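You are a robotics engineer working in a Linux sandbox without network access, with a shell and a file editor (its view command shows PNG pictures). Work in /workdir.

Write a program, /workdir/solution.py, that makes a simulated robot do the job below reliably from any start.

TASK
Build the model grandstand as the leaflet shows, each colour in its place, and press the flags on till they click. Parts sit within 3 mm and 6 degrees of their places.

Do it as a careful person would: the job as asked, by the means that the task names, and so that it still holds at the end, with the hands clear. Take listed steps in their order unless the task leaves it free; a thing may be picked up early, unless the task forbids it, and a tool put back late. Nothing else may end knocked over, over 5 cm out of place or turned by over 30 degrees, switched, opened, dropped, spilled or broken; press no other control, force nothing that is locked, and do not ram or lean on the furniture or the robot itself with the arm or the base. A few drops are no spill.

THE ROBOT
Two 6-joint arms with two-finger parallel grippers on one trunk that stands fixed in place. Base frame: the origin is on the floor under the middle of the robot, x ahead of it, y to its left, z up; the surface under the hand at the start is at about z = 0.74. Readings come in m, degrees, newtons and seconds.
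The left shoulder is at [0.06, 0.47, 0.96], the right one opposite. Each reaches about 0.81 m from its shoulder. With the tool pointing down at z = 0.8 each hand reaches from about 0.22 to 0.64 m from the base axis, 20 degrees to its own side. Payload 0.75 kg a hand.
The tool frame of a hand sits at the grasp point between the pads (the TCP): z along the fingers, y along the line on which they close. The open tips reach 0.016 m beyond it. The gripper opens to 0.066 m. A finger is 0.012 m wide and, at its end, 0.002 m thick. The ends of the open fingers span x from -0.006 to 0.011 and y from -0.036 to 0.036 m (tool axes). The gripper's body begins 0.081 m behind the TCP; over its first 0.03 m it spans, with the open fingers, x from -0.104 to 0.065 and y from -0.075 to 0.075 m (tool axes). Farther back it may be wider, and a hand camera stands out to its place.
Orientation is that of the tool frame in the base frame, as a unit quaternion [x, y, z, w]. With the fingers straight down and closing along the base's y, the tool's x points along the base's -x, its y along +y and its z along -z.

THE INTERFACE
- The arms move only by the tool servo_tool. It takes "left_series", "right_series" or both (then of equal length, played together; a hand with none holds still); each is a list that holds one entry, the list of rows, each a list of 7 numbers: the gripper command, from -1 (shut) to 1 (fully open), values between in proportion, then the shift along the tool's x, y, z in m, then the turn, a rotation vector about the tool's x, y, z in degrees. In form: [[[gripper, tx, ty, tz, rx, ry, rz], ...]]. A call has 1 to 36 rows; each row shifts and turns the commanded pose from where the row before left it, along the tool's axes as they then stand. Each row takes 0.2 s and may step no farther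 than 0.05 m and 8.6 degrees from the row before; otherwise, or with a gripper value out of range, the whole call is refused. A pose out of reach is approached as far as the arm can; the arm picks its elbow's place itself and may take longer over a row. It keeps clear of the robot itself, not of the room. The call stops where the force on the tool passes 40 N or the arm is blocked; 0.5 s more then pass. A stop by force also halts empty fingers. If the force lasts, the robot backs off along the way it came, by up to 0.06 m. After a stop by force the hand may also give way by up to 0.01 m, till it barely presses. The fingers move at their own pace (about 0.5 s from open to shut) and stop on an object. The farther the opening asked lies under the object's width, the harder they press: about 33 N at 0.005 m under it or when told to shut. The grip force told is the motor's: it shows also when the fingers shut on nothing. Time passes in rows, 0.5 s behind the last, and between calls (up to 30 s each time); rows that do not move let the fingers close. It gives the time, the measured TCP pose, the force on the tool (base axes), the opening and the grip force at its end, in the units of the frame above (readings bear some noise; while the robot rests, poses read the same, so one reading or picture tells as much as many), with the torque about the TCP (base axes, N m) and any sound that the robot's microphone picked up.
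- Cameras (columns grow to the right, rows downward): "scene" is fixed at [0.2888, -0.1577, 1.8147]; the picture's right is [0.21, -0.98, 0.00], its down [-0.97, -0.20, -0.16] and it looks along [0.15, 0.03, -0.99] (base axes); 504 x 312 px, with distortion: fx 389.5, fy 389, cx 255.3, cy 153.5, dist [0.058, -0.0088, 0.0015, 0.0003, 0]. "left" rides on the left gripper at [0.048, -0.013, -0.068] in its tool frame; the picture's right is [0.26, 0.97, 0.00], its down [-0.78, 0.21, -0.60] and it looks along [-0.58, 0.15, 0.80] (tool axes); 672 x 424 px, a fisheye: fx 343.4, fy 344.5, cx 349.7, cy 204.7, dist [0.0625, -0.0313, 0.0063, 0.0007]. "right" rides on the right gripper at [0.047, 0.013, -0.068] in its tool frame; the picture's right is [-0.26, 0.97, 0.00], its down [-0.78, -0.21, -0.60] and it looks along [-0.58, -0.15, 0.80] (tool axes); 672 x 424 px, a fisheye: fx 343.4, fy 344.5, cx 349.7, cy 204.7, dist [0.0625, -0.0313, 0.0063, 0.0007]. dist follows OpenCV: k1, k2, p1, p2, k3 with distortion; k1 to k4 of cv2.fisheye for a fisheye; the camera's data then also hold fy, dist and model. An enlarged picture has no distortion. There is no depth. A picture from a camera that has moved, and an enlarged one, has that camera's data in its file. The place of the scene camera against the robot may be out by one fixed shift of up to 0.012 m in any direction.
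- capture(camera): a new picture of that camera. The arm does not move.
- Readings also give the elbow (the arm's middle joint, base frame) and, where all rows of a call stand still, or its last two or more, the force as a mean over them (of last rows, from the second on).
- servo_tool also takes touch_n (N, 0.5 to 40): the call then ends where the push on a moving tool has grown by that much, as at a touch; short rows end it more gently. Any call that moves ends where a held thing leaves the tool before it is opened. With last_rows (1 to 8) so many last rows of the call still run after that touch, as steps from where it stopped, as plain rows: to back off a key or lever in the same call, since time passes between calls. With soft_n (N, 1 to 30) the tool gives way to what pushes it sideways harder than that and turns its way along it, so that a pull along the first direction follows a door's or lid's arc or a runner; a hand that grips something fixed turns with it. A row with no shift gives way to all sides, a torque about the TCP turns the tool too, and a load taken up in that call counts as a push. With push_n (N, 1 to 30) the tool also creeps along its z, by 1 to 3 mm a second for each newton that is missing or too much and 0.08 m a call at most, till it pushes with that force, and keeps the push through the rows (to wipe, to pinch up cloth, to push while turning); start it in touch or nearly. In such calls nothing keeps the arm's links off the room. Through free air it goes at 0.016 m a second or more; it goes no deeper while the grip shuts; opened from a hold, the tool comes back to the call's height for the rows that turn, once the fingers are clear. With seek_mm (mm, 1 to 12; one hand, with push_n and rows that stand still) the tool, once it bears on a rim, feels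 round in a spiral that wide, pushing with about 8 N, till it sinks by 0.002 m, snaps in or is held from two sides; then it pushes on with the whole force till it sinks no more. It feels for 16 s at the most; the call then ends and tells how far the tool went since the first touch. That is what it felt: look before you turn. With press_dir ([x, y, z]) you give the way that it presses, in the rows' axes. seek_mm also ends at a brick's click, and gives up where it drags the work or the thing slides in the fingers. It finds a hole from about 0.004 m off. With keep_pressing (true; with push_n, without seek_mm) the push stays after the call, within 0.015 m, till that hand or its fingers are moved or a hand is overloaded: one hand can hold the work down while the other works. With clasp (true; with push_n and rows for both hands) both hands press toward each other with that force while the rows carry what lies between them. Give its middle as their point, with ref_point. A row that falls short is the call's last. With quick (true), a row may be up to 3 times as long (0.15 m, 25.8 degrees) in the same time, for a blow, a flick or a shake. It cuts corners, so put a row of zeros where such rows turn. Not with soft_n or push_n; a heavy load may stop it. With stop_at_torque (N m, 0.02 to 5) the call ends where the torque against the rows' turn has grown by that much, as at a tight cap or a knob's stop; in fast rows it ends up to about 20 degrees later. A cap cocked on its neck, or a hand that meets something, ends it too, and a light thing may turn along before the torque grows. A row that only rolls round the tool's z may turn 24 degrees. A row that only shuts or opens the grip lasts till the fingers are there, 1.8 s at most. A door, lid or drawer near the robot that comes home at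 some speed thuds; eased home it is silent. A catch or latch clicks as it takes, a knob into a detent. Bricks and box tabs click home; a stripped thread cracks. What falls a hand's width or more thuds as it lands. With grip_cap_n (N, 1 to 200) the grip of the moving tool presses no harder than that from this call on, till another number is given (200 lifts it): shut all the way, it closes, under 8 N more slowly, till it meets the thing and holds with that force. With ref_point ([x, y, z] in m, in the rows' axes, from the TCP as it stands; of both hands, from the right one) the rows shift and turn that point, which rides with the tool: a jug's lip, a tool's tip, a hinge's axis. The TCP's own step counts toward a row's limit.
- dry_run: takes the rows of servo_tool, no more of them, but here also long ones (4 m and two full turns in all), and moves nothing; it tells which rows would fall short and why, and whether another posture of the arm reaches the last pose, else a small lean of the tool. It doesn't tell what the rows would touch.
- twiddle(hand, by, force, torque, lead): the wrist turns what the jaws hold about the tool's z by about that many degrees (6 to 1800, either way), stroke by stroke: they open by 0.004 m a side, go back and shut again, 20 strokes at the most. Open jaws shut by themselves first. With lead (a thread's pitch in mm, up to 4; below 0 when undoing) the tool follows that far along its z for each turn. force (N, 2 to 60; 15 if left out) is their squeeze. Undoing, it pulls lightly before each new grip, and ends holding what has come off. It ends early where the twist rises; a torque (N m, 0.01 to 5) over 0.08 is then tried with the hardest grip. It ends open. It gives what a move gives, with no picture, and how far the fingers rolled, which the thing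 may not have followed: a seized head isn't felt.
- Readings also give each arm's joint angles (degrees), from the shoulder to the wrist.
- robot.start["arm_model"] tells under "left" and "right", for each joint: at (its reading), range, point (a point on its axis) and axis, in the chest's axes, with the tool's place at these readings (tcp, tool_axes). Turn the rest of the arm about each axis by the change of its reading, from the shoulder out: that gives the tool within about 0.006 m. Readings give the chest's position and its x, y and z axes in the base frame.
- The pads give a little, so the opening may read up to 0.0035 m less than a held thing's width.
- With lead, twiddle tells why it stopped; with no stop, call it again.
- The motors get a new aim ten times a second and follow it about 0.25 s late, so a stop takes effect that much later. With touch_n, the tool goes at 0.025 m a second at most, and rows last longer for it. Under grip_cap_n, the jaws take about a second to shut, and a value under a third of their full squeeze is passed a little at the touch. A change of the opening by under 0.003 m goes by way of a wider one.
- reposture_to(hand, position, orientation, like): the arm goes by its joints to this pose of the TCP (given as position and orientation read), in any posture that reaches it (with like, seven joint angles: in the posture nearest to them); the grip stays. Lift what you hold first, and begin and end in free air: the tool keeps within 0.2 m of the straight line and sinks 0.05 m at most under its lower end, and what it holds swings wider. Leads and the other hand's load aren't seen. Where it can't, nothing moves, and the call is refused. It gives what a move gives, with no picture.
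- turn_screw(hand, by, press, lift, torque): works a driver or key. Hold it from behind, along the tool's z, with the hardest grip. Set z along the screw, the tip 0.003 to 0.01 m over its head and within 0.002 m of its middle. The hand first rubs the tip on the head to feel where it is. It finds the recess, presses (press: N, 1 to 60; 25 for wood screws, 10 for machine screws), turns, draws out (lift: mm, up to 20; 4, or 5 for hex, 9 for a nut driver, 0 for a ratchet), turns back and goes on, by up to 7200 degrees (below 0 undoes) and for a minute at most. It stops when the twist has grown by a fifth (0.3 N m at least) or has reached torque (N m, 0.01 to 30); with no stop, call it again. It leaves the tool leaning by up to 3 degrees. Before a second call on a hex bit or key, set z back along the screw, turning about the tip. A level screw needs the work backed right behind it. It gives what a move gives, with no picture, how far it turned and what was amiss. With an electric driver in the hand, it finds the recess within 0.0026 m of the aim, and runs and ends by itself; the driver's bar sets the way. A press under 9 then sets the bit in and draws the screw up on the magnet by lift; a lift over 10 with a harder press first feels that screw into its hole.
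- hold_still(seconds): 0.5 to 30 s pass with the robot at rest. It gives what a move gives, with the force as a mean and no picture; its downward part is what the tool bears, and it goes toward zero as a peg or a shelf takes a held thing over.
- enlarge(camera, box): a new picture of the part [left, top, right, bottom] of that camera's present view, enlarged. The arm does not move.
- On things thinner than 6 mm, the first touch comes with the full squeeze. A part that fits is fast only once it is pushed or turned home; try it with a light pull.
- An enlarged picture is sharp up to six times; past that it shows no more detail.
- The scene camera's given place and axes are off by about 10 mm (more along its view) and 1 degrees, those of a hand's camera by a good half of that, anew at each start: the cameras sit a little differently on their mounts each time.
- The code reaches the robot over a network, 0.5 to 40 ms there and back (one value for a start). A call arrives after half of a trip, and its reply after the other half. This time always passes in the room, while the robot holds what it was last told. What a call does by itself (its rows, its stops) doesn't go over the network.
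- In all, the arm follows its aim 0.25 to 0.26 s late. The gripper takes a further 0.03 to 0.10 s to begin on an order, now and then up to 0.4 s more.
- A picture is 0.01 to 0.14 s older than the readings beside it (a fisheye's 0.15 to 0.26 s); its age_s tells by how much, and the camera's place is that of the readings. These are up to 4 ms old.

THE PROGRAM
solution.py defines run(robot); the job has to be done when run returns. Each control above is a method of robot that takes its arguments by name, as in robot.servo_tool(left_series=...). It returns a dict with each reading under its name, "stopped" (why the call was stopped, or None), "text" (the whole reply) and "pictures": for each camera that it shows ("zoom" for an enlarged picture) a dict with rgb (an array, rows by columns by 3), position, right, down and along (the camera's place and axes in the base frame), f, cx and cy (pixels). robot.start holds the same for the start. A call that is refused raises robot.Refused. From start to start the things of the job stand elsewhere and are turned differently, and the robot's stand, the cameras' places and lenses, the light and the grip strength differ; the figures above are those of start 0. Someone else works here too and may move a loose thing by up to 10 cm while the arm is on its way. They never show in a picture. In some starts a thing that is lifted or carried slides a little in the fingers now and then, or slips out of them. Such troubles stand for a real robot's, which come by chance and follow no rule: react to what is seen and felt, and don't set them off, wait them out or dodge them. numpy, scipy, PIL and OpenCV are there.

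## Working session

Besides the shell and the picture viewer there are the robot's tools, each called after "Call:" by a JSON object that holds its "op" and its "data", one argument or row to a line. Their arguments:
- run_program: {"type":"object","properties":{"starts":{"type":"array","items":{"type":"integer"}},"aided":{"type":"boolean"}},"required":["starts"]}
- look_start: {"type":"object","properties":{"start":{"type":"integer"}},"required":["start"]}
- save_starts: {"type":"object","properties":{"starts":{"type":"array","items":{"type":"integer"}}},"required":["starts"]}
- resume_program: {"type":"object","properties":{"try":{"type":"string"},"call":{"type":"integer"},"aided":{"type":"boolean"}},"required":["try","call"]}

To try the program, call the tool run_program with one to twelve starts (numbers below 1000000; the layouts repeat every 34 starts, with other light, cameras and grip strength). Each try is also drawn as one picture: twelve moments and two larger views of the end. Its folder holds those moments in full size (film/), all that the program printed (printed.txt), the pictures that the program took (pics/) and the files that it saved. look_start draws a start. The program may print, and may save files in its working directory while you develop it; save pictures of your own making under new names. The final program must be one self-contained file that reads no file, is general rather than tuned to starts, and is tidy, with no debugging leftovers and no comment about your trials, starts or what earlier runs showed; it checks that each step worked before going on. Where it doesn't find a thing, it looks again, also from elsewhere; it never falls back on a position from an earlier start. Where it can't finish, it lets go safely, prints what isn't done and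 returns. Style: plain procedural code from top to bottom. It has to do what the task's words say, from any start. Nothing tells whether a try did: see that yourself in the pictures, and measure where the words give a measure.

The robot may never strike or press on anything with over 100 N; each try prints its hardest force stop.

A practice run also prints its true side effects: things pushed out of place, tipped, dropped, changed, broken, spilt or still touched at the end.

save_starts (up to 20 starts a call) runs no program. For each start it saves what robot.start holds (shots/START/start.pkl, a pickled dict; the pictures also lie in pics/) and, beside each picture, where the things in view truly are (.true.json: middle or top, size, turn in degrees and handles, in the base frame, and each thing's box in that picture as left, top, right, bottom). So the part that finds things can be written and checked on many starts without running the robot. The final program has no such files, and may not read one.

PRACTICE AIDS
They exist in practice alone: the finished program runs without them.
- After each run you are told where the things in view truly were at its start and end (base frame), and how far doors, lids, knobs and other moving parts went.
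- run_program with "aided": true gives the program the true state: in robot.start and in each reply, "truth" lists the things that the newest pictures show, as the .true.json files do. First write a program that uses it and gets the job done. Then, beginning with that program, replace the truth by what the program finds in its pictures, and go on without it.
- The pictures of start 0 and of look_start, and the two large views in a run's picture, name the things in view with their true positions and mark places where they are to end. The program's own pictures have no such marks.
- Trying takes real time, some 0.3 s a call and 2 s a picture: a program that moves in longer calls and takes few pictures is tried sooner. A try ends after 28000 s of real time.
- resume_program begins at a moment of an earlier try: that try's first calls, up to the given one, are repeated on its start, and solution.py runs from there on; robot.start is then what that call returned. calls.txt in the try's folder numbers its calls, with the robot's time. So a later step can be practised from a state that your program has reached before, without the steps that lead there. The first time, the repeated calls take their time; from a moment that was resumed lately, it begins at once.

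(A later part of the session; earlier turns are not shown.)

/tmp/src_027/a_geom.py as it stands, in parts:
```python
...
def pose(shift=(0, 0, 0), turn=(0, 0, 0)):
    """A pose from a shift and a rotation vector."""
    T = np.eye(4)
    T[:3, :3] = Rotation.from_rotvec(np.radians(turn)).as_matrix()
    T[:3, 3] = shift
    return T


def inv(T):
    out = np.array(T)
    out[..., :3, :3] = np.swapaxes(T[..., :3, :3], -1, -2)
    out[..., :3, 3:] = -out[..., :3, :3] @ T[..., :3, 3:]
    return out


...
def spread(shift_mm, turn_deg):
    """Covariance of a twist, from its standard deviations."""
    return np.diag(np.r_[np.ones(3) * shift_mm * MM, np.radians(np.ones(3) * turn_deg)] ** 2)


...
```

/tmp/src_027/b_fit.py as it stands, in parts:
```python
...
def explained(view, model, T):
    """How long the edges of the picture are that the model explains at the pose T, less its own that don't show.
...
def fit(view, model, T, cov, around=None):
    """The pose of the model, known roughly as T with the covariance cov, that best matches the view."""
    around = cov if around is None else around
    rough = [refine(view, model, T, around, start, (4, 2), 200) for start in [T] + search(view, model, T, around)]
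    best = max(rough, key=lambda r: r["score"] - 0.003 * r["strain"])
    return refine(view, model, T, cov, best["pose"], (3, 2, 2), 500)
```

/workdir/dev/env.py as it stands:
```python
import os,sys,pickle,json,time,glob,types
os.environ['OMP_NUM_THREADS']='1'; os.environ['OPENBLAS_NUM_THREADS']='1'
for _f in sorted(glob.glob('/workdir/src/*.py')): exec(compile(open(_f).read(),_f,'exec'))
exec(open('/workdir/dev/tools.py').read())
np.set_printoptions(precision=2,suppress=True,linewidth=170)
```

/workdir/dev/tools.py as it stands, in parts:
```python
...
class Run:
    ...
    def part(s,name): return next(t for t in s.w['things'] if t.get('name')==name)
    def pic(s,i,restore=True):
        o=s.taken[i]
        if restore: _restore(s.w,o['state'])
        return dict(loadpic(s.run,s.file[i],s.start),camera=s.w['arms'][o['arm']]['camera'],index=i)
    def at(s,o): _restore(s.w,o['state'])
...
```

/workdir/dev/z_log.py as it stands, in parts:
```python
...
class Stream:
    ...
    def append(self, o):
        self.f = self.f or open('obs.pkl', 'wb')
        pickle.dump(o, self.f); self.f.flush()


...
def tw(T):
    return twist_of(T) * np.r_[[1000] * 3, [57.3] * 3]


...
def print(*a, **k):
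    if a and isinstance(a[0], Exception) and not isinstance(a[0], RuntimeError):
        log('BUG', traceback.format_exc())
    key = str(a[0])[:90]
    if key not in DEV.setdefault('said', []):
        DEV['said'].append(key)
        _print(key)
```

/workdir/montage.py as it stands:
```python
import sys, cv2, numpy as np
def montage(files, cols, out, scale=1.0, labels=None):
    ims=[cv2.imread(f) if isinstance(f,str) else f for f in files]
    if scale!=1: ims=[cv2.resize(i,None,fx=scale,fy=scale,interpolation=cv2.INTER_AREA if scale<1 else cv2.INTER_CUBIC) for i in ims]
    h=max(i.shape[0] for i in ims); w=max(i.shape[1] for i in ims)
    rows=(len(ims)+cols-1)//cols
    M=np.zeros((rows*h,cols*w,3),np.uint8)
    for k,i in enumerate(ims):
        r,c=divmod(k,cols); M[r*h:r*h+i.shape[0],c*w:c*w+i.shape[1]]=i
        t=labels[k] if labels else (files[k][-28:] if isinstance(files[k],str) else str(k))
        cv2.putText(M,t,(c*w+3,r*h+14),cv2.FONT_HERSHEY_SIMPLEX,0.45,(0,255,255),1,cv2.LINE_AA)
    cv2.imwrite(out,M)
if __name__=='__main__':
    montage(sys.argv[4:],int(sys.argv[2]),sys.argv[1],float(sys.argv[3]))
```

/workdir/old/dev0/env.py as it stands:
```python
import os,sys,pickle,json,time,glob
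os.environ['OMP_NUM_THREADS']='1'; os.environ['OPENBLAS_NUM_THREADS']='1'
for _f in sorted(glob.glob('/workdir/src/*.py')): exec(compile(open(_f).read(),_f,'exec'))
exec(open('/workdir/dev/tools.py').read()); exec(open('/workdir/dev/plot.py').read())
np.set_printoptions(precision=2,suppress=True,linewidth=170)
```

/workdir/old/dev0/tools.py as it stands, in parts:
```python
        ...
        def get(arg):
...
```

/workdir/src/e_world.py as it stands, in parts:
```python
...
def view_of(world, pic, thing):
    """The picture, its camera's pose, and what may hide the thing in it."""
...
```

```bash
cd /workdir && cat dev/tools.py dev/z_log.py; grep -n "flag" runs/027_start41/log.txt | head -60
```

```text
sys.path.insert(0,'/workdir')
from montage import montage
def loadpic(run,idx,start=None):
    d=glob.glob('/workdir/runs/%03d_start%s'%(run,'*' if start is None else start))[0]
    f=glob.glob(d+'/pics/%03d_*.json'%idx)[0]
    c=json.load(open(f)); c={k:(np.array(v) if isinstance(v,list) else v) for k,v in c.items()}
    c['rgb']=cv2.imread(f[:-4]+'png')[:,:,::-1].copy(); return c
def save(img,out='/tmp/m.png'): cv2.imwrite(out,np.ascontiguousarray(img[:,:,::-1]))
def tile(ims,cols,out='/tmp/m.png',scale=1.0,labels=None): montage([np.ascontiguousarray(i[:,:,::-1]) for i in ims],cols,out,scale,labels)
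def draw(img,view,model,T,col=(255,0,255),sc=1,most=1500):
    ids,c,_=visible_edges(view,model,T,most)
    if len(ids):
        for u,v in outline(view,model,T,ids,c)['uv']: cv2.circle(img,(int(((u+.5)*sc-.5)*16),int(((v+.5)*sc-.5)*16)),10,col,-1,cv2.LINE_AA,4)
    return img
def big(pic,sc=1,gam=1):
    im=cv2.resize(pic['rgb'],None,fx=sc,fy=sc,interpolation=cv2.INTER_CUBIC)
    return im if gam==1 else (255*(im/255.)**gam).astype(np.uint8)
def rundata(run,start='*'):
    d=glob.glob('/workdir/runs/%03d_start%s'%(run,start))[0]; out=list(pickle.load(open(d+'/data.pkl','rb')))
    if out[0] is None:
        out[0]=[]; f=open(d+'/obs.pkl','rb')
        try:
            while True: out[0].append(pickle.load(f))
        except EOFError: pass
    return out
def tw(T): return twist_of(T)*np.r_[[1000]*3,[57.3]*3]
def truth(s):
    out={}
    for f in glob.glob('/workdir/shots/%d/pics/*.true.json'%s):
        for t in json.load(open(f))['things']: out[(t['name'],tuple(t['centre']))]=t
    return list(out.values())
def true_kit(s):
    fr=max([t['centre'] for t in truth(s) if 'frame' in t['name']],key=lambda c:c[1]); return pose([fr[0]-0.075,fr[1]+0.18,0.7637])
def fake_world(s):
    return make_world(types.SimpleNamespace(start=pickle.load(open('/workdir/shots/%d/start.pkl'%s,'rb'))))
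def _restore(world, st):
    if len(st[0])==len(world['things'])-1:
        sh=lambda i: i if i is None or i<7 else i+1
        L=[dict(s,**{k:sh(s[k]) for k in ('parent','held') if k in s}) for s in st[0]]
        for s in L[7:]:
            if s.get('built') and s['parent']==6: s['parent']=7
        L.insert(7,dict(local=np.eye(4),parent=6)); C=st[1]
        if C is not None:
            C=np.insert(np.insert(C.astype(float),[56]*6,0,0),[56]*6,0,1); C[56:62,56:62]=CREEP
        st=L,C
    for t, s in zip(world['things'], st[0]):
        t.update(s)
        for k in ('parent', 'held'):
            if k in s: t[k] = None if s[k] is None else world['things'][s[k]]
    if st[1] is not None: world['cov'] = block_diag(st[1].astype(float),np.zeros((len(world['cov'])-len(st[1]),)*2))
class Run:
    def __init__(s,run,start):
        s.run,s.start=run,start; s.obs,s.moves,s.final,st=rundata(run,start)
        s.w=make_world(types.SimpleNamespace(start=st)); s.taken={o['index']:o for o in s.obs if o.get('thing') is None and 'pin' not in o}
        _restore(s.w,s.final)
        files=sorted(int(os.path.basename(f).split('_')[0]) for f in glob.glob('/workdir/runs/%03d_start%s/pics/*.png'%(run,start)))
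        files=[f for f in files if f>0]; s.file=dict(zip(sorted(s.taken)[::-1],files[::-1]))
    def part(s,name): return next(t for t in s.w['things'] if t.get('name')==name)
    def pic(s,i,restore=True):
        o=s.taken[i]
        if restore: _restore(s.w,o['state'])
        return dict(loadpic(s.run,s.file[i],s.start),camera=s.w['arms'][o['arm']]['camera'],index=i)
    def at(s,o): _restore(s.w,o['state'])
def truth_world(s):
    w=fake_world(s); K=true_kit(s); w['kit'].update(local=K,known=True); P=w['parts']
    for a in w['arms']: a['joints']=joints_for(a,home(a))[0]; locate(a)
    T=truth(s); 
    def setp(p,t):
        z=t['centre'][2]-K[2,3]; R=pose(turn=(0,0,t['yaw']+90))
        if t.get('tilt',0)>60: R=R@pose(turn=(0,90,0))
        p.update(known=True,local=pose(np.array(t['centre'])-K[:3,3])@R@pose(-p['shape']['middle']))
        low=moved(p['local'],p['shape']['corners'])[:,2].min(); p['local'][2,3]+=ground(w,p['local'][:3,3])-low
    tr=[]
    for f in glob.glob('/workdir/shots/%d/pics/*.true.json'%s):
        l=json.load(open(f))['things']
        if len([t for t in l if 'row' in t['name']])>len([t for t in tr if 'row' in t['name']]) : tr=l
    for p,t in zip(P[3:6],[t for t in tr if 'row' in t['name']]): setp(p,t)
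    for p,t in zip(P[6:9],[t for t in T if 'figure' in t['name']]): setp(p,t)
    r=[t for t in T if 'grandstand roof' in t['name']]
    if r: setp(P[16],r[0])
    else: P[16].update(known=True,local=pose((0.058,0.28,MAT*MM)))
    if glob.glob('/workdir/runs/015_start%d'%s):
        R=Run(15,s)
        for k in (17,18):
            if R.w['parts'][k]['known']: P[k].update(known=True,local=R.w['parts'][k]['local'])
    w['leaflet']['local']=pose((0,{15:-0.05,16:0.06,1:-0.08}.get(s,0),0))@w['leaflet']['local']
    return w
def gdesc(T):
    z=T[:3,2]; return 'tilt %d az %d'%(np.degrees(np.arccos(-z[2])),np.degrees(np.arctan2(z[1],z[0])))
def pdesc(w,p,pl):
    g=pl['grasp']; s='%s %.1f pad %s %s'%(pl['arm']['name'][0].upper(),pl['cost'],np.round(moved(g['G'],PAD)*1000).astype(int).tolist(),gdesc(place(p)@g['G']))
    if pl['kind']=='build': return s+' > '+gdesc(pl['spot']@g['G'])
    return s+' '+pl['kind']+' '+pl['taker']['name'][0]+' '+str(np.round(tw(pl['spot'])).astype(int).tolist())
def at_step(run,start,index,name=None):
    R=Run(run,start); o=[o for o in R.obs if o.get('step') and o['index']==index][0]; R.at(o)
    for a,g in zip(R.w['arms'],o['grasps']): a['grasp']=g
    return R,R.w,R.part(o['step'])


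# ======== development logging
import pickle, time, traceback, os
_print = print
np.set_printoptions(precision=2, suppress=True, linewidth=200)
class Stream:
    f = None

    def append(self, o):
        self.f = self.f or open('obs.pkl', 'wb')
        pickle.dump(o, self.f); self.f.flush()


DEV = dict(calls=0, obs=Stream(), moves=[], out=None, t=0.0, world=None, t0=time.process_time())


def log(*a):
    _print('%4d %6.1f' % (DEV['calls'], DEV['t']), *a, file=DEV['out'], flush=True)


def tw(T):
    return twist_of(T) * np.r_[[1000] * 3, [57.3] * 3]


class Cap(Exception):
    pass


class Spy:
    def __init__(self, robot):
        self.robot, self.start = robot, robot.start
        self.Refused = robot.Refused

    def __getattr__(self, name):
        def call(**k):
            if DEV['calls'] > DEV.get('cap', 1350):
                raise Cap()
            r = getattr(self.robot, name)(**k)
            DEV['calls'] += 1
            DEV['t'] = r.get('t', DEV['t']) or DEV['t']
            for p in (r.get('pictures') or {}).values():
                p['index'] = DEV['calls']
            if name == 'servo_tool':
                n = [x for x in k if x.endswith('series')][0][:-7]
                DEV['moves'].append((DEV['calls'], n, len(k[n + '_series'][0]), r[n + '_position'], r[n + '_ft_force'], r[n + '_width'], r['text']))
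                words = [l for l in r['text'].split('\n') if not l.startswith(('left_', 'right_', 't:', 'chest')) and 'allow a turn' not in l]
                if r['stopped'] or any(w in r['text'] for w in ('heard', 'short')):
                    log('REPLY', n, r['stopped'], ' | '.join(words)[:300])
            return r
        return call


def state(world, full=False):
    keys = ('local', 'known', 'built', 'errors', 'lag', 'lag doubt', 'grip', 'width', 'joints', 'reading', 'command', 'white', 'gain', 'clicked', 'steps', 'goal', 'lay')
    idx = lambda t: None if t is None else [t is o for o in world['things']].index(True)
    out = [dict({k: (t[k].copy() if k == 'lag doubt' else t[k]) for k in keys if k in t and (full or k != 'gain')}, parent=idx(t['parent']), **({'held': idx(t['held'])} if 'held' in t else {})) for t in world['things']]
    return out, world['cov'].astype(np.float64 if full else np.float32) if full else None


def restore(world, st):
    for t, s in zip(world['things'], st[0]):
        t.update(s)
        for k in ('parent', 'held'):
            if k in s:
                t[k] = None if s[k] is None else world['things'][s[k]]
    if st[1] is not None:
        world['cov'] = st[1].astype(float)


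def wrap(name, after=None, before=None):
    f = globals()[name]

    def g(*a, **k):
        if before: before(*a, **k)
        r = f(*a, **k)
        if after: after(r, *a, **k)
        return r
    globals()[name] = g


def _match(r, world, thing, pic, around=None):
    d = tw(inv(place(thing)) @ r['pose'])
    log('  fit', pic.get('index'), 'LR'[pic['camera'] is world['arms'][1]['camera']], thing['name'], 'score %.2f n %d strain %.1f' % (r['score'], r['count'], r['strain']), 'd', d, 'sd', np.sqrt(np.diag(r['cov'])) * np.r_[[1000] * 3, [57.3] * 3])
    DEV['obs'].append(dict(index=pic.get('index'), arm=int(pic['camera'] is world['arms'][1]['camera']), thing=thing['name'], pose=r['pose'], prior=r['prior'], score=r['score'], state=state(world)))


def _pic(r, world, arm, *a, **k):
    DEV['obs'].append(dict(index=r.get('index'), arm=int(arm is world['arms'][1]), thing=None, state=state(world, DEV.get('full'))))


def _pin(r, world, pic, part, spot, reach):
    log('pin', pic['index'], part['name'], r, np.round(spot * 1000), tw(part['local']) if r else '')
    DEV['obs'].append(dict(index=pic['index'], pin=part['name'], spot=spot, ok=r, thing=None, state=state(world)))


wrap('match', _match)
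wrap('take_picture', _pic)
wrap('pin_down', _pin)
wrap('make_world', lambda r, robot: DEV.update(world=r))
wrap('observe_fingers', lambda r, world, arm, pic: log('fingers', arm['name'], r, arm['camera']['local'][:3, 3] * 1000))
_run = globals().get('run')


def finish():
    pickle.dump(DEV.get('drives'), open('drives.pkl', 'wb'))
    pickle.dump((None, DEV['moves'], state(DEV['world'], True), {k: v for k, v in DEV['start'].items()}), open('data.pkl', 'wb'))
    log('cpu %.0f' % (time.process_time() - DEV['t0']), 'mem', __import__('resource').getrusage(0).ru_maxrss // 1024)


def run(robot):
    DEV['out'] = open('log.txt', 'w'); DEV['full'] = True
    DEV['start'] = {k: ({c: {a: b for a, b in p.items()} for c, p in v.items()} if k == 'pictures' else v) for k, v in robot.start.items()}
    try:
        globals().get('experiment', _run)(Spy(robot))
    except Exception:
        _print(traceback.format_exc()[-200:])
        log(traceback.format_exc())
    finish()


def _step(r, world, part, good, kinds=None):
    if 'grasp' not in r:
        return log('PLAN', part['name'], 'NONE')
    g = r['grasp']
    z = (place(part) @ g['G'])[:3, 2]
    log('PLAN', part['name'], r['arm']['name'], '%.1f' % r['cost'], 'pad', moved(g['G'], PAD) * 1000, 'w %.1f' % (g['width'] * 1000), 'tilt %d az %d' % (np.degrees(np.arccos(-z[2])), np.degrees(np.arctan2(z[1], z[0]))), r['kind'], '' if r['kind'] == 'build' else np.round(tw(r['spot'])), 'SLANT' if g['width'] != g['narrow'] else '')


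def _off(r, part, goal):
    log('   off', part['name'], tw(inv(goal) @ inv(place(part['support'])) @ place(part)))


def _drive(r, world, arm, Ts, free=True):
    DEV.setdefault('drives', []).append(dict(call=DEV['calls'], arm=arm['name'], q0=DEV['q0'], path=readings_for(arm, Ts), cmd=joints_for(arm, arm['command'])[0], q=arm['joints'], lag=DEV['lag0'], free=free, held=arm['held'] and arm['held']['name'], F=r[arm['name'] + '_ft_force'], M=r[arm['name'] + '_ft_torque']))
    log('   drive', arm['name'][0], len(Ts), 'free' if free else 'CONTACT', 'miss', (place(arm['hand'])[:3, 3] - Ts[-1][:3, 3]) * 1000, '%.2f' % norm(turn_of(inv(Ts[-1]) @ place(arm['hand']))), 'F', np.array(r[arm['name'] + '_ft_force']), 'w %.1f' % (arm['width'] * 1000))


def snap(world, part):
    DEV['obs'].append(dict(index=DEV['calls'], step=part['name'], thing=None, pin=None, state=state(world, True), grasps=[a.get('grasp') for a in world['arms']]))
    log('STEP', part['name'])


wrap('plan', _step)
wrap('off_goal', _off)
wrap('drive', _drive, lambda world, arm, *a, **k: DEV.update(q0=arm['joints'], lag0=arm['lag']))
wrap('next_step', None, snap)
wrap('set_fingers', lambda r, world, arm, width: log('   fingers', arm['name'][0], '%.1f -> %.1f' % (width * 1000, arm['width'] * 1000)))
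wrap('shows_paint', lambda r, world, pic, part: r or log('   NO PAINT', part['name']))
wrap('need', None, lambda c, t: c or log('TROUBLE', t))
wrap('hunt', lambda r, world, part, c: log('HUNT', part['name'], r, tw(part['local']) if r else ''), lambda world, part, c: log('hunting', part['name'], c * 1000))
wrap('learn_height', lambda r, world, part, point, rise: log('   RIM', part['name'], '%.1f' % (rise * 1000), tw(inv(part['goal']) @ inv(place(part['support'])) @ place(part))))
wrap('review', None, lambda world: log('REVIEW'))
wrap('put_aside', None, lambda world, arm: log('ASIDE'))
wrap('confirm', lambda r, world, arms, part, goal: r or log('NOT CONFIRMED', part['name']))


def print(*a, **k):
    if a and isinstance(a[0], Exception) and not isinstance(a[0], RuntimeError):
        log('BUG', traceback.format_exc())
    key = str(a[0])[:90]
    if key not in DEV.setdefault('said', []):
        DEV['said'].append(key)
        _print(key)
48:  33   58.8   fit 33 R left flag score 0.70 n 261 strain 0.0 d [-0.01  0.23 -0.29 -0.04 -0.    0.02] sd [0.07 1.03 1.24 0.26 0.11 0.27]
49:  33   58.8 pin 33 left flag True [-189. -412.    9.] [-188.19 -425.2   -18.57   -0.11   -0.17 -175.7 ]
50:  34   58.8 pin 34 right flag False [-128. -428.    3.] 
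64:  42   67.2 pin 42 right flag False [ 92. 494. -14.] 
65:  43   67.2 pin 43 right flag False [-27. 559.   3.] 
66:  44   67.2 pin 44 right flag False [117. 556. -14.] 
67:  45   67.2 pin 45 right flag False [ 90. 473. -14.] 
72:  48   73.8   fit 48 R right flag score 0.82 n 273 strain 0.0 d [ 0.09 -0.07 -0.29  0.03  0.03 -0.03] sd [0.34 0.28 1.06 0.16 0.16 0.24]
73:  48   73.8 pin 48 right flag True [-130. -450.    3.] [-123.84 -441.27  -24.62   -0.04   -0.09  -34.8 ]
1764: 755 1166.3 STEP left flag
1765: 755 1166.3 PLAN left flag right 4.2 pad [ 0.  0. 10.] w 13.0 tilt 30 az -85 build  
1772: 759 1178.8   fit 759 R left flag score 0.67 n 171 strain 2.8 d [-0.26 -1.38  1.1   0.19  0.06  0.01] sd [0.1  0.17 0.7  0.21 0.12 0.27]
1776: 760 1178.8   fit 760 R left flag score 0.64 n 172 strain 3.0 d [ 0.06 -0.11 -0.19 -0.17  0.02 -0.05] sd [0.06 0.11 0.52 0.13 0.08 0.26]
1783: 764 1184.4   fit 764 R left flag score 0.40 n 143 strain 0.6 d [-0.34  0.21 -0.82 -0.15  0.02 -0.02] sd [0.08 0.06 0.53 0.12 0.15 0.29]
1791: 769 1189.8   fit 769 R left flag score 0.31 n 132 strain 11.0 d [-0.28  3.41  0.48  1.23  1.11  0.6 ] sd [0.19 0.1  0.61 0.2  0.26 0.55]
1792: 769 1189.8   fit 769 R left flag score 0.51 n 97 strain 2.7 d [-1.94  4.45  0.6   5.59  9.06 -4.72] sd [0.12 0.08 0.64 0.17 0.24 0.49]
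1793: 769 1189.8    NO PAINT left flag
1797: 770 1189.8   fit 770 R left flag score 0.49 n 97 strain 0.0 d [ 0.   -0.01  0.   -0.01 -0.   -0.  ] sd [0.09 0.06 0.45 0.14 0.17 0.35]
1798: 770 1189.8   fit 770 R left flag score 0.49 n 97 strain 0.0 d [ 0.   -0.01 -0.   -0.01  0.01 -0.04] sd [0.12 0.08 0.64 0.24 0.25 0.5 ]
1799: 770 1189.8    NO PAINT left flag
1800: 770 1189.8 TROUBLE the left flag has shifted in the fingers
1801: 771 1191.1 STEP left flag
1802: 771 1191.1 PLAN left flag right 2.3 pad [ 0.69 -3.7  10.4 ] w 13.0 tilt 29 az -86 build  
1812: 777 1207.3   fit 776 R left flag score 0.45 n 99 strain 0.2 d [ 0.1  -0.01  0.02  0.06 -0.12 -0.15] sd [0.1  0.07 0.4  0.16 0.18 0.41]
1813: 777 1207.3   fit 777 L left flag score 0.41 n 159 strain 0.5 d [ 0.05  0.11  0.11 -0.02  0.1  -0.15] sd [0.14 0.45 0.1  0.19 0.16 0.25]
1814: 777 1207.3   fit 776 R left flag score 0.45 n 97 strain 0.0 d [ 0.08 -0.01 -0.04  0.11  0.1  -1.26] sd [0.12 0.07 0.59 0.18 0.29 0.7 ]
1815: 777 1207.3   fit 777 L left flag score 0.41 n 167 strain 0.2 d [-0.01  0.11  0.19 -0.01  0.08 -0.2 ] sd [0.16 0.42 0.09 0.19 0.19 0.28]
1816: 777 1207.3   fit 777 L left flag score 0.77 n 122 strain 3.2 d [ 2.22 -0.66  0.12  6.27 -8.83  8.33] sd [0.07 0.8  0.07 0.85 0.11 0.15]
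1817: 777 1207.3   fit 776 R left flag score 0.20 n 203 strain 4.4 d [-0.32  1.4   0.15  0.24 -0.02  0.09] sd [0.1  0.15 0.2  0.35 0.14 0.17]
1826: 781 1212.2   fit 780 R left flag score 0.44 n 97 strain 0.2 d [-0.04 -0.01 -0.02  0.    0.05 -0.01] sd [0.07 0.05 0.17 0.11 0.12 0.24]
1827: 781 1212.2   fit 781 L left flag score 0.39 n 160 strain 2.3 d [-0.01 -0.    0.31 -0.06 -0.01 -0.01] sd [0.1  0.24 0.1  0.19 0.13 0.2 ]
1828: 781 1212.2   fit 780 R left flag score 0.46 n 98 strain 0.0 d [-0.21 -0.04 -0.31 -0.07  0.66 -0.72] sd [0.1  0.06 0.52 0.16 0.19 0.67]
1829: 781 1212.2   fit 781 L left flag score 0.36 n 172 strain 0.1 d [-0.01  0.01 -0.11  0.    0.01 -0.14] sd [0.12 0.25 0.1  0.21 0.17 0.29]
1830: 781 1212.2   fit 781 L left flag score 0.79 n 149 strain 4.0 d [ 3.09 -5.08 -1.24 -2.94 -9.69  7.04] sd [0.08 0.36 0.13 0.43 0.14 0.17]
1831: 781 1212.2   fit 780 R left flag score 0.19 n 138 strain 0.2 d [ 0.   -0.11 -0.06  0.07  0.03 -0.01] sd [0.11 0.1  0.15 0.18 0.14 0.18]
1832: 781 1212.2    off left flag [ 0.37 -6.13 13.62 -2.92 -9.89  7.51]
1841: 786 1227.0   fit 785 R left flag score 0.20 n 152 strain 5.0 d [ 0.09  0.35  0.01 -1.92 -0.75 -0.05] sd [0.28 0.19 0.35 0.25 0.33 0.47]
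1842: 786 1227.0   fit 786 L left flag score 0.55 n 156 strain 4.1 d [ 1.1   0.24  0.24 -0.06 -0.78  0.12] sd [0.14 0.47 0.18 0.62 0.2  0.88]
1843: 786 1227.0   fit 785 R left flag score 0.57 n 81 strain 4.6 d [-3.32  5.18  1.76  3.09 14.    0.96] sd [0.09 0.06 0.56 0.17 0.19 1.15]
1844: 786 1227.0   fit 786 L left flag score 0.33 n 170 strain 0.3 d [-0.03 -0.03  0.24  0.02 -0.07  0.04] sd [0.12 0.25 0.09 0.23 0.16 0.4 ]
1845: 786 1227.0   fit 786 L left flag score 0.75 n 145 strain 2.0 d [ 0.45  2.4   0.83 -0.53 -0.58 10.2 ] sd [0.08 0.61 0.2  0.47 0.13 0.17]
1846: 786 1227.0   fit 785 R left flag score 0.32 n 148 strain 12.3 d [-0.21  2.3   0.84  0.84  0.2  -0.01] sd [0.09 0.08 0.15 0.17 0.13 0.18]
1847: 786 1227.0    off left flag [-3.07  1.83  8.28 -0.46 -0.63 10.54]
1855: 790 1238.0   fit 789 R left flag score 0.48 n 127 strain 16.4 d [-0.26  2.96  0.85  3.61  0.06 -0.18] sd [0.11 0.07 0.33 0.12 0.17 0.51]
1856: 790 1238.0   fit 790 L left flag score 0.31 n 154 strain 4.4 d [0.51 0.   0.02 0.03 0.51 0.04] sd [0.12 0.29 0.12 0.25 0.14 0.4 ]
1857: 790 1238.0   fit 789 R left flag score 0.60 n 69 strain 3.3 d [-3.09  2.49  1.14  0.95 13.45 -2.97] sd [0.12 0.07 0.65 0.15 0.23 1.05]
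1858: 790 1238.0   fit 790 L left flag score 0.30 n 166 strain 0.3 d [-0.14 -0.04 -0.01  0.03 -0.09 -0.06] sd [0.15 0.26 0.09 0.25 0.19 1.02]
1859: 790 1238.0   fit 790 L left flag score 0.80 n 156 strain 3.2 d [ 1.86  4.36  1.54  0.12 -0.75 10.73] sd [0.05 0.33 0.08 0.63 0.11 0.29]
1860: 790 1238.0   fit 789 R left flag score 0.30 n 104 strain 4.7 d [ 0.41 -0.13 -0.32  0.95  0.38  0.11] sd [0.11 0.1  0.16 0.16 0.13 0.3 ]
1861: 790 1238.0    off left flag [-0.77  5.33  9.85  0.82 -0.73 11.54]
1869: 794 1250.0   fit 793 R left flag score 0.28 n 90 strain 4.4 d [ 0.38 -0.28 -0.3   1.41  1.26 -0.14] sd [0.21 0.13 0.5  0.17 0.25 0.71]
1870: 794 1250.0   fit 794 L left flag score 0.63 n 179 strain 24.7 d [-2.59 -0.88 -0.4   0.57 -0.52  0.27] sd [0.1  0.36 0.12 0.63 0.18 0.81]
1871: 794 1250.0   fit 793 R left flag score 0.62 n 74 strain 2.4 d [-4.56 -1.3  -0.66  2.26 10.33  2.35] sd [0.09 0.08 0.51 0.17 0.22 1.3 ]
1872: 794 1250.0   fit 794 L left flag score 0.37 n 145 strain 0.2 d [-0.05 -0.04  0.1   0.02 -0.08  0.03] sd [0.13 0.28 0.1  0.19 0.18 1.18]
1873: 794 1250.0   fit 794 L left flag score 0.76 n 143 strain 0.9 d [-2.51 -0.97 -0.5   1.2  -0.47  5.39] sd [0.07 0.34 0.09 0.69 0.14 1.71]
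1874: 794 1250.0   fit 793 R left flag score 0.60 n 113 strain 13.2 d [ 0.16 -0.05 -0.25  2.38  0.27 -0.74] sd [0.08 0.08 0.14 0.12 0.12 1.19]
1875: 794 1250.0    off left flag [-0.31  0.45  4.27  3.42  0.1   4.81]
1883: 797 1254.8   fit 796 R left flag score 0.61 n 116 strain 0.2 d [-0.05  0.01  0.13  0.06  0.15 -0.49] sd [0.11 0.08 0.39 0.11 0.18 1.05]
1884: 797 1254.8   fit 797 L left flag score 0.68 n 159 strain 1.5 d [-0.3   0.12  0.16  0.04 -0.02  0.04] sd [0.07 0.19 0.08 0.15 0.1  0.84]
1885: 797 1254.8    off left flag [-0.29  0.46  1.57  0.16  0.82 -0.42]
```

```bash
cd /workdir && cat dev/v.py; python dev/v.py 27 41 33 759 760 764 769 777
```

```text
exec(open('/workdir/dev/env.py').read())
# usage: run start idx[:thing,thing] ...
R=Run(int(sys.argv[1]),int(sys.argv[2])); ims=[]
for a in sys.argv[3:]:
    i=int(a.split(':')[0]); pic=R.pic(i); w=R.w
    later=[o for o in R.obs if o.get('index') is not None and o['index']>i]
    fits=[o for o in R.obs if o.get('index')==i and o.get('thing')]
    im=big(pic,1).copy(); plain=a.endswith('p')
    if not a.endswith(':'):
        for o in {o['thing']:o for o in fits}.values():
            R.at(o); t=R.part(o['thing']); draw(im,view_of(w,pic,t),t['shape'],o['pose'],(255,0,255) if t is not w['kit'] and t is not w['plate'] else (0,255,255),most=500)
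        R.pic(i); arm=pic['camera']['parent']['parent']
        draw(im,(pic,place(pic['camera']),[]),finger_tips(arm['width']),place(arm['hand']),(0,255,0))
    if im.shape[0]!=672: im=np.vstack([im,np.zeros((672-im.shape[0],672,3),np.uint8)])
    cv2.putText(im,str(i),(5,20),0,0.7,(255,255,0),2); ims.append(im)
n=len(ims)
tile(ims,min(n,2 if n<=4 else 3),scale=1.0 if n<=2 else 0.8 if n<=4 else 0.66)
```

View /tmp/m.png

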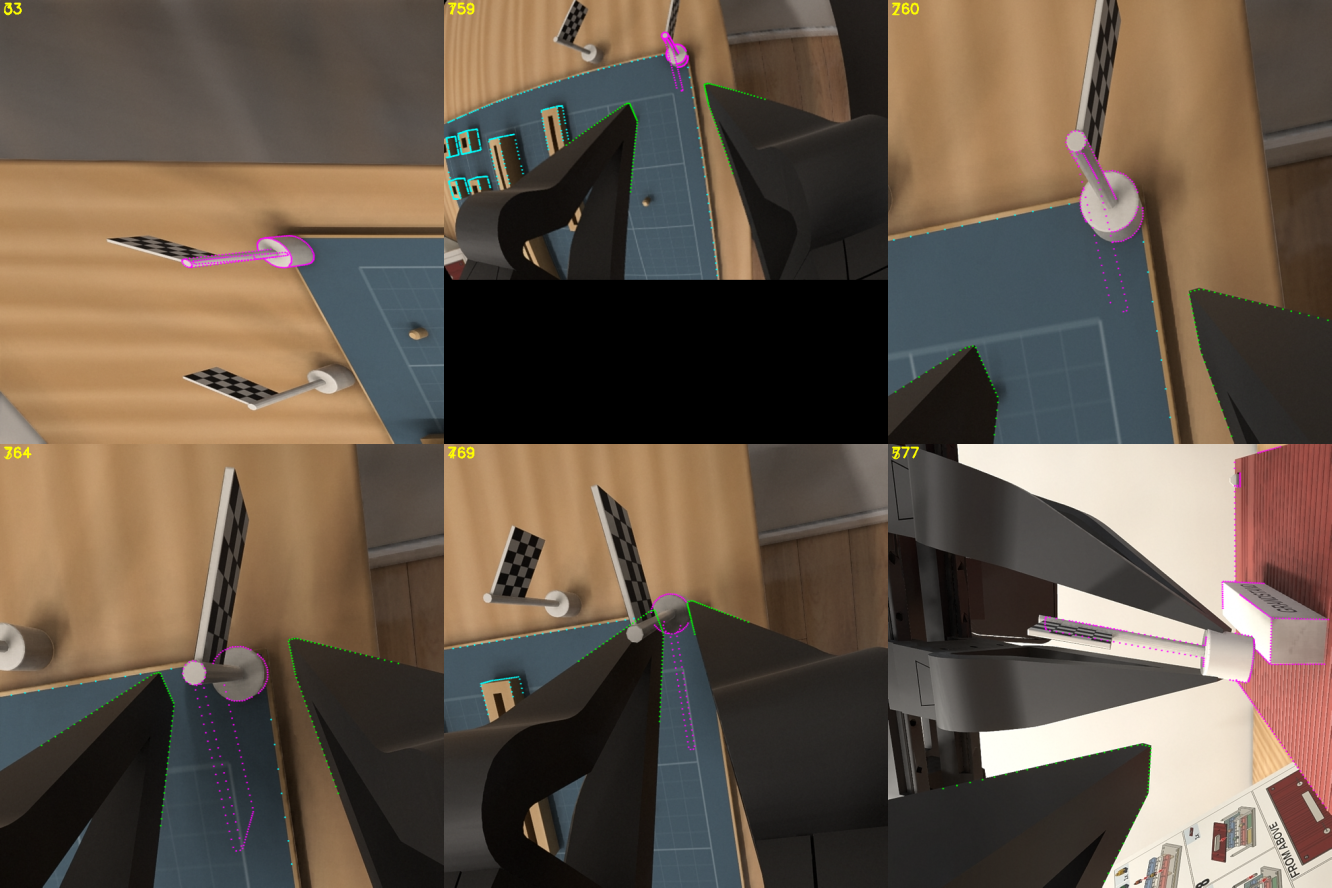

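```bash
cd /workdir && cat > dev/t_spin.py <<'EOF'
exec(open('/workdir/dev/env.py').read())
def spins(w,part,pic,T):
    view,shape=view_of(w,pic,part),part['shape']
    out=[]
    for turn in range(0,360,20):
        r=fit(view,shape,T@pose(turn=(0,0,turn)),spread(0.3,(0.5,0.5,8)))
        out.append((explained(view,shape,r['pose']),r['score'],tw(inv(T)@r['pose'])[5]))
    return out
for run in map(int,sys.argv[1:]):
  for d in sorted(glob.glob('/workdir/runs/%03d_start*'%run)):
    s=int(d.split('start')[1])
    try: R=Run(run,s)
    except Exception as e: print(d,e); continue
    for name in ('left flag','right flag'):
        fits={}
        for o in R.obs:
            if o.get('thing')==name: fits[o['index']]=o
        line=[]
        for i in sorted(fits)[:9]:
            o=fits[i]; pic=R.pic(i); R.at(o); part=R.part(name)
            if pic['rgb'].shape[0]!=672: continue
            t=time.time(); out=spins(R.w,part,pic,o['pose'])
            b=max(out); far=max([x for x in out if abs((x[2]-b[2]+180)%360-180)>25])
            line.append('%d%s: %.0f/%.0f@%.0f (2nd %.0f@%.0f)'%(i,'h' if part['parent'] is not R.w['kit'] else '',out[0][0],b[0],b[2],far[0],far[2]))
        print(run,s,name[0],' | '.join(line),flush=True)
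EOF
timeout 560 python dev/t_spin.py 27
```

```text
27 34 l 33: 1440/1440@-0 (2nd 941@158) | 812: 2190/2190@-0 (2nd 1316@117) | 816: 2732/2732@-0 (2nd 1223@-119) | 820h: 1929/1929@-0 (2nd 844@35) | 833: 1721/1721@-0 (2nd 1534@62)
27 34 r 34: 1219/1219@0 (2nd 751@-60) | 867: 2075/2075@-0 (2nd 1343@-61) | 870: 1881/1881@-0 (2nd 1286@47) | 874h: 1253/1253@0 (2nd 849@37) | 878h: 1388/1388@0 (2nd 962@36) | 879h: 528/777@-147 (2nd 607@20) | 882h: 1305/1305@0 (2nd 930@37) | 883h: 506/586@-147 (2nd 506@-3)
27 35 l 32: 185/185@1 (2nd 83@34) | 648: 1792/1792@0 (2nd 1283@98) | 651: 1532/1541@-1 (2nd 1113@44) | 655h: 1104/1119@-0 (2nd 679@-49) | 668: 1985/1985@0 (2nd 1334@-98)
27 35 r 45: 1323/1323@-0 (2nd 802@-127) | 701: -914/-708@161 (2nd -744@-20) | 723: 1899/1899@-0 (2nd 1027@98) | 728: 1807/1807@0 (2nd 1177@162) | 732: 1763/1763@0 (2nd 1033@-46) | 739h: 1499/1499@-0 (2nd 943@164) | 742h: 1619/1619@-0 (2nd 1083@41)
27 37 l 33: 644/664@142 (2nd 664@20)
27 37 r 44: 1889/1889@-0 (2nd 847@-123)
27 38 l 34: 1901/1901@-0 (2nd 1042@-60) | 786: 1612/1612@-0 (2nd 716@40) | 789: 1205/1205@0 (2nd 739@40) | 793h: 1076/1076@-0 (2nd 604@38) | 798h: 1204/1204@-0 (2nd 691@36) | 799h: 753/753@-5 (2nd 745@-72) | 802h: 1529/1529@0 (2nd 819@37) | 803h: 775/785@180 (2nd 775@0)
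27 38 r 49: 828/1348@19 (2nd 852@-179) | 817: 1577/2645@23 (2nd 1596@62) | 821: 1250/1934@24 (2nd 1250@-7) | 826h: 1223/1223@0 (2nd 972@162) | 829h: 921/921@-0 (2nd 740@164) | 830h: 301/380@21 (2nd 372@63) | 833h: 1108/1108@-0 (2nd 916@164) | 834h: 258/267@18 (2nd 257@62)
27 40 l 57: 1892/1892@-0 (2nd 967@137) | 851: 1730/1730@-0 (2nd 810@-177) | 855: 1091/1091@0 (2nd 504@84) | 860h: 659/659@-0 (2nd 347@98) | 872: 1944/1944@-0 (2nd 1440@178)
27 40 r 1004: 1538/1538@1 (2nd 1152@-81) | 1007: 1477/1477@1 (2nd 1242@-44) | 1011h: 807/807@1 (2nd 754@-34) | 1023: 1889/1889@0 (2nd 1299@-63) | 1026: 1363/1363@0 (2nd 1250@60)
27 41 l 33: 733/1116@156 (2nd 733@0) | 760: 832/1895@156 (2nd 994@20) | 764: 326/1717@156 (2nd 625@-100) | 769h: 268/325@-13 (2nd 208@-158) | 770h: 251/308@-12 (2nd 202@-159) | 776h: -234/180@176 (2nd -33@58) | 777h: 575/749@174 (2nd 586@16) | 780h: -327/497@179 (2nd -84@49)
27 41 r 48: 1886/1886@0 (2nd 848@42) | 813: 2101/2101@0 (2nd 1229@36) | 818: 1603/1603@-0 (2nd 1031@161) | 829h: 1015/1015@0 (2nd 671@44) | 832h: 1195/1195@-0 (2nd 836@44) | 833h: 1063/1063@-0 (2nd 837@-167) | 836h: 1378/1378@-0 (2nd 973@45) | 837h: 1018/1018@0 (2nd 820@-170)
27 42 l 45: 1101/1101@-0 (2nd 589@-158) | 823: 1528/1528@0 (2nd 999@38) | 826: 1640/1640@0 (2nd 1102@-45) | 830h: 1363/1363@-0 (2nd 1057@46) | 844: 993/993@0 (2nd 344@42)
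27 42 r 46: 1768/1768@0 (2nd 814@-46) | 879: 1566/1566@-0 (2nd 970@-37) | 883: 1300/1300@-0 (2nd 975@-37) | 887h: 1196/1196@0 (2nd 953@-25) | 892h: 1340/1340@-0 (2nd 921@41) | 893h: 640/647@-25 (2nd 643@19) | 896h: 1314/1314@0 (2nd 954@41) | 897h: 428/521@39 (2nd 495@-117)
27 45 l 37: 1802/1802@-0 (2nd 977@-98) | 782: 2113/2113@0 (2nd 1620@36) | 785: 1562/1562@1 (2nd 1241@45) | 788h: 736/736@-0 (2nd 636@-98) | 793h: 947/947@2 (2nd 827@32) | 794h: 1154/1154@0 (2nd 717@133) | 797h: 970/970@2 (2nd 896@140) | 798h: 1536/1552@0 (2nd 766@-38)
27 45 r 55: 1646/1646@0 (2nd 832@103) | 812: 1547/1547@0 (2nd 1009@62) | 816: 1400/1400@0 (2nd 926@-47) | 819h: 1085/1085@-0 (2nd 720@-43) | 822h: 917/917@-0 (2nd 702@54) | 823h: 961/963@-169 (2nd 961@2) | 826h: 1116/1116@0 (2nd 742@-27) | 827h: 752/796@-167 (2nd 765@-2)
27 47 l 33: 2246/2246@0 (2nd 1376@-102) | 1120: -357/-316@34 (2nd -357@3)
27 47 r 34: 1524/1524@0 (2nd 813@-132)
27 49 l 34: 1212/1212@0 (2nd 559@99) | 745: 2197/2197@-1 (2nd 1709@37) | 748: 1430/1430@1 (2nd 1177@47) | 753h: 868/868@0 (2nd 751@37) | 757h: 791/791@5 (2nd 691@-177) | 758h: 1013/1013@-0 (2nd 718@40) | 761h: 873/873@3 (2nd 751@140) | 762h: 1134/1134@-0 (2nd 949@43)
27 49 r 44: 1027/1027@0 (2nd 552@85) | 776: 1495/1495@-0 (2nd 1134@132) | 779: 1377/1390@-0 (2nd 722@176) | 783h: 931/931@-0 (2nd 415@144) | 786h: 1161/1162@0 (2nd 620@153) | 787h: 373/388@38 (2nd 373@-33) | 790h: 1390/1390@0 (2nd 710@143) | 791h: 338/349@37 (2nd 347@99)
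```

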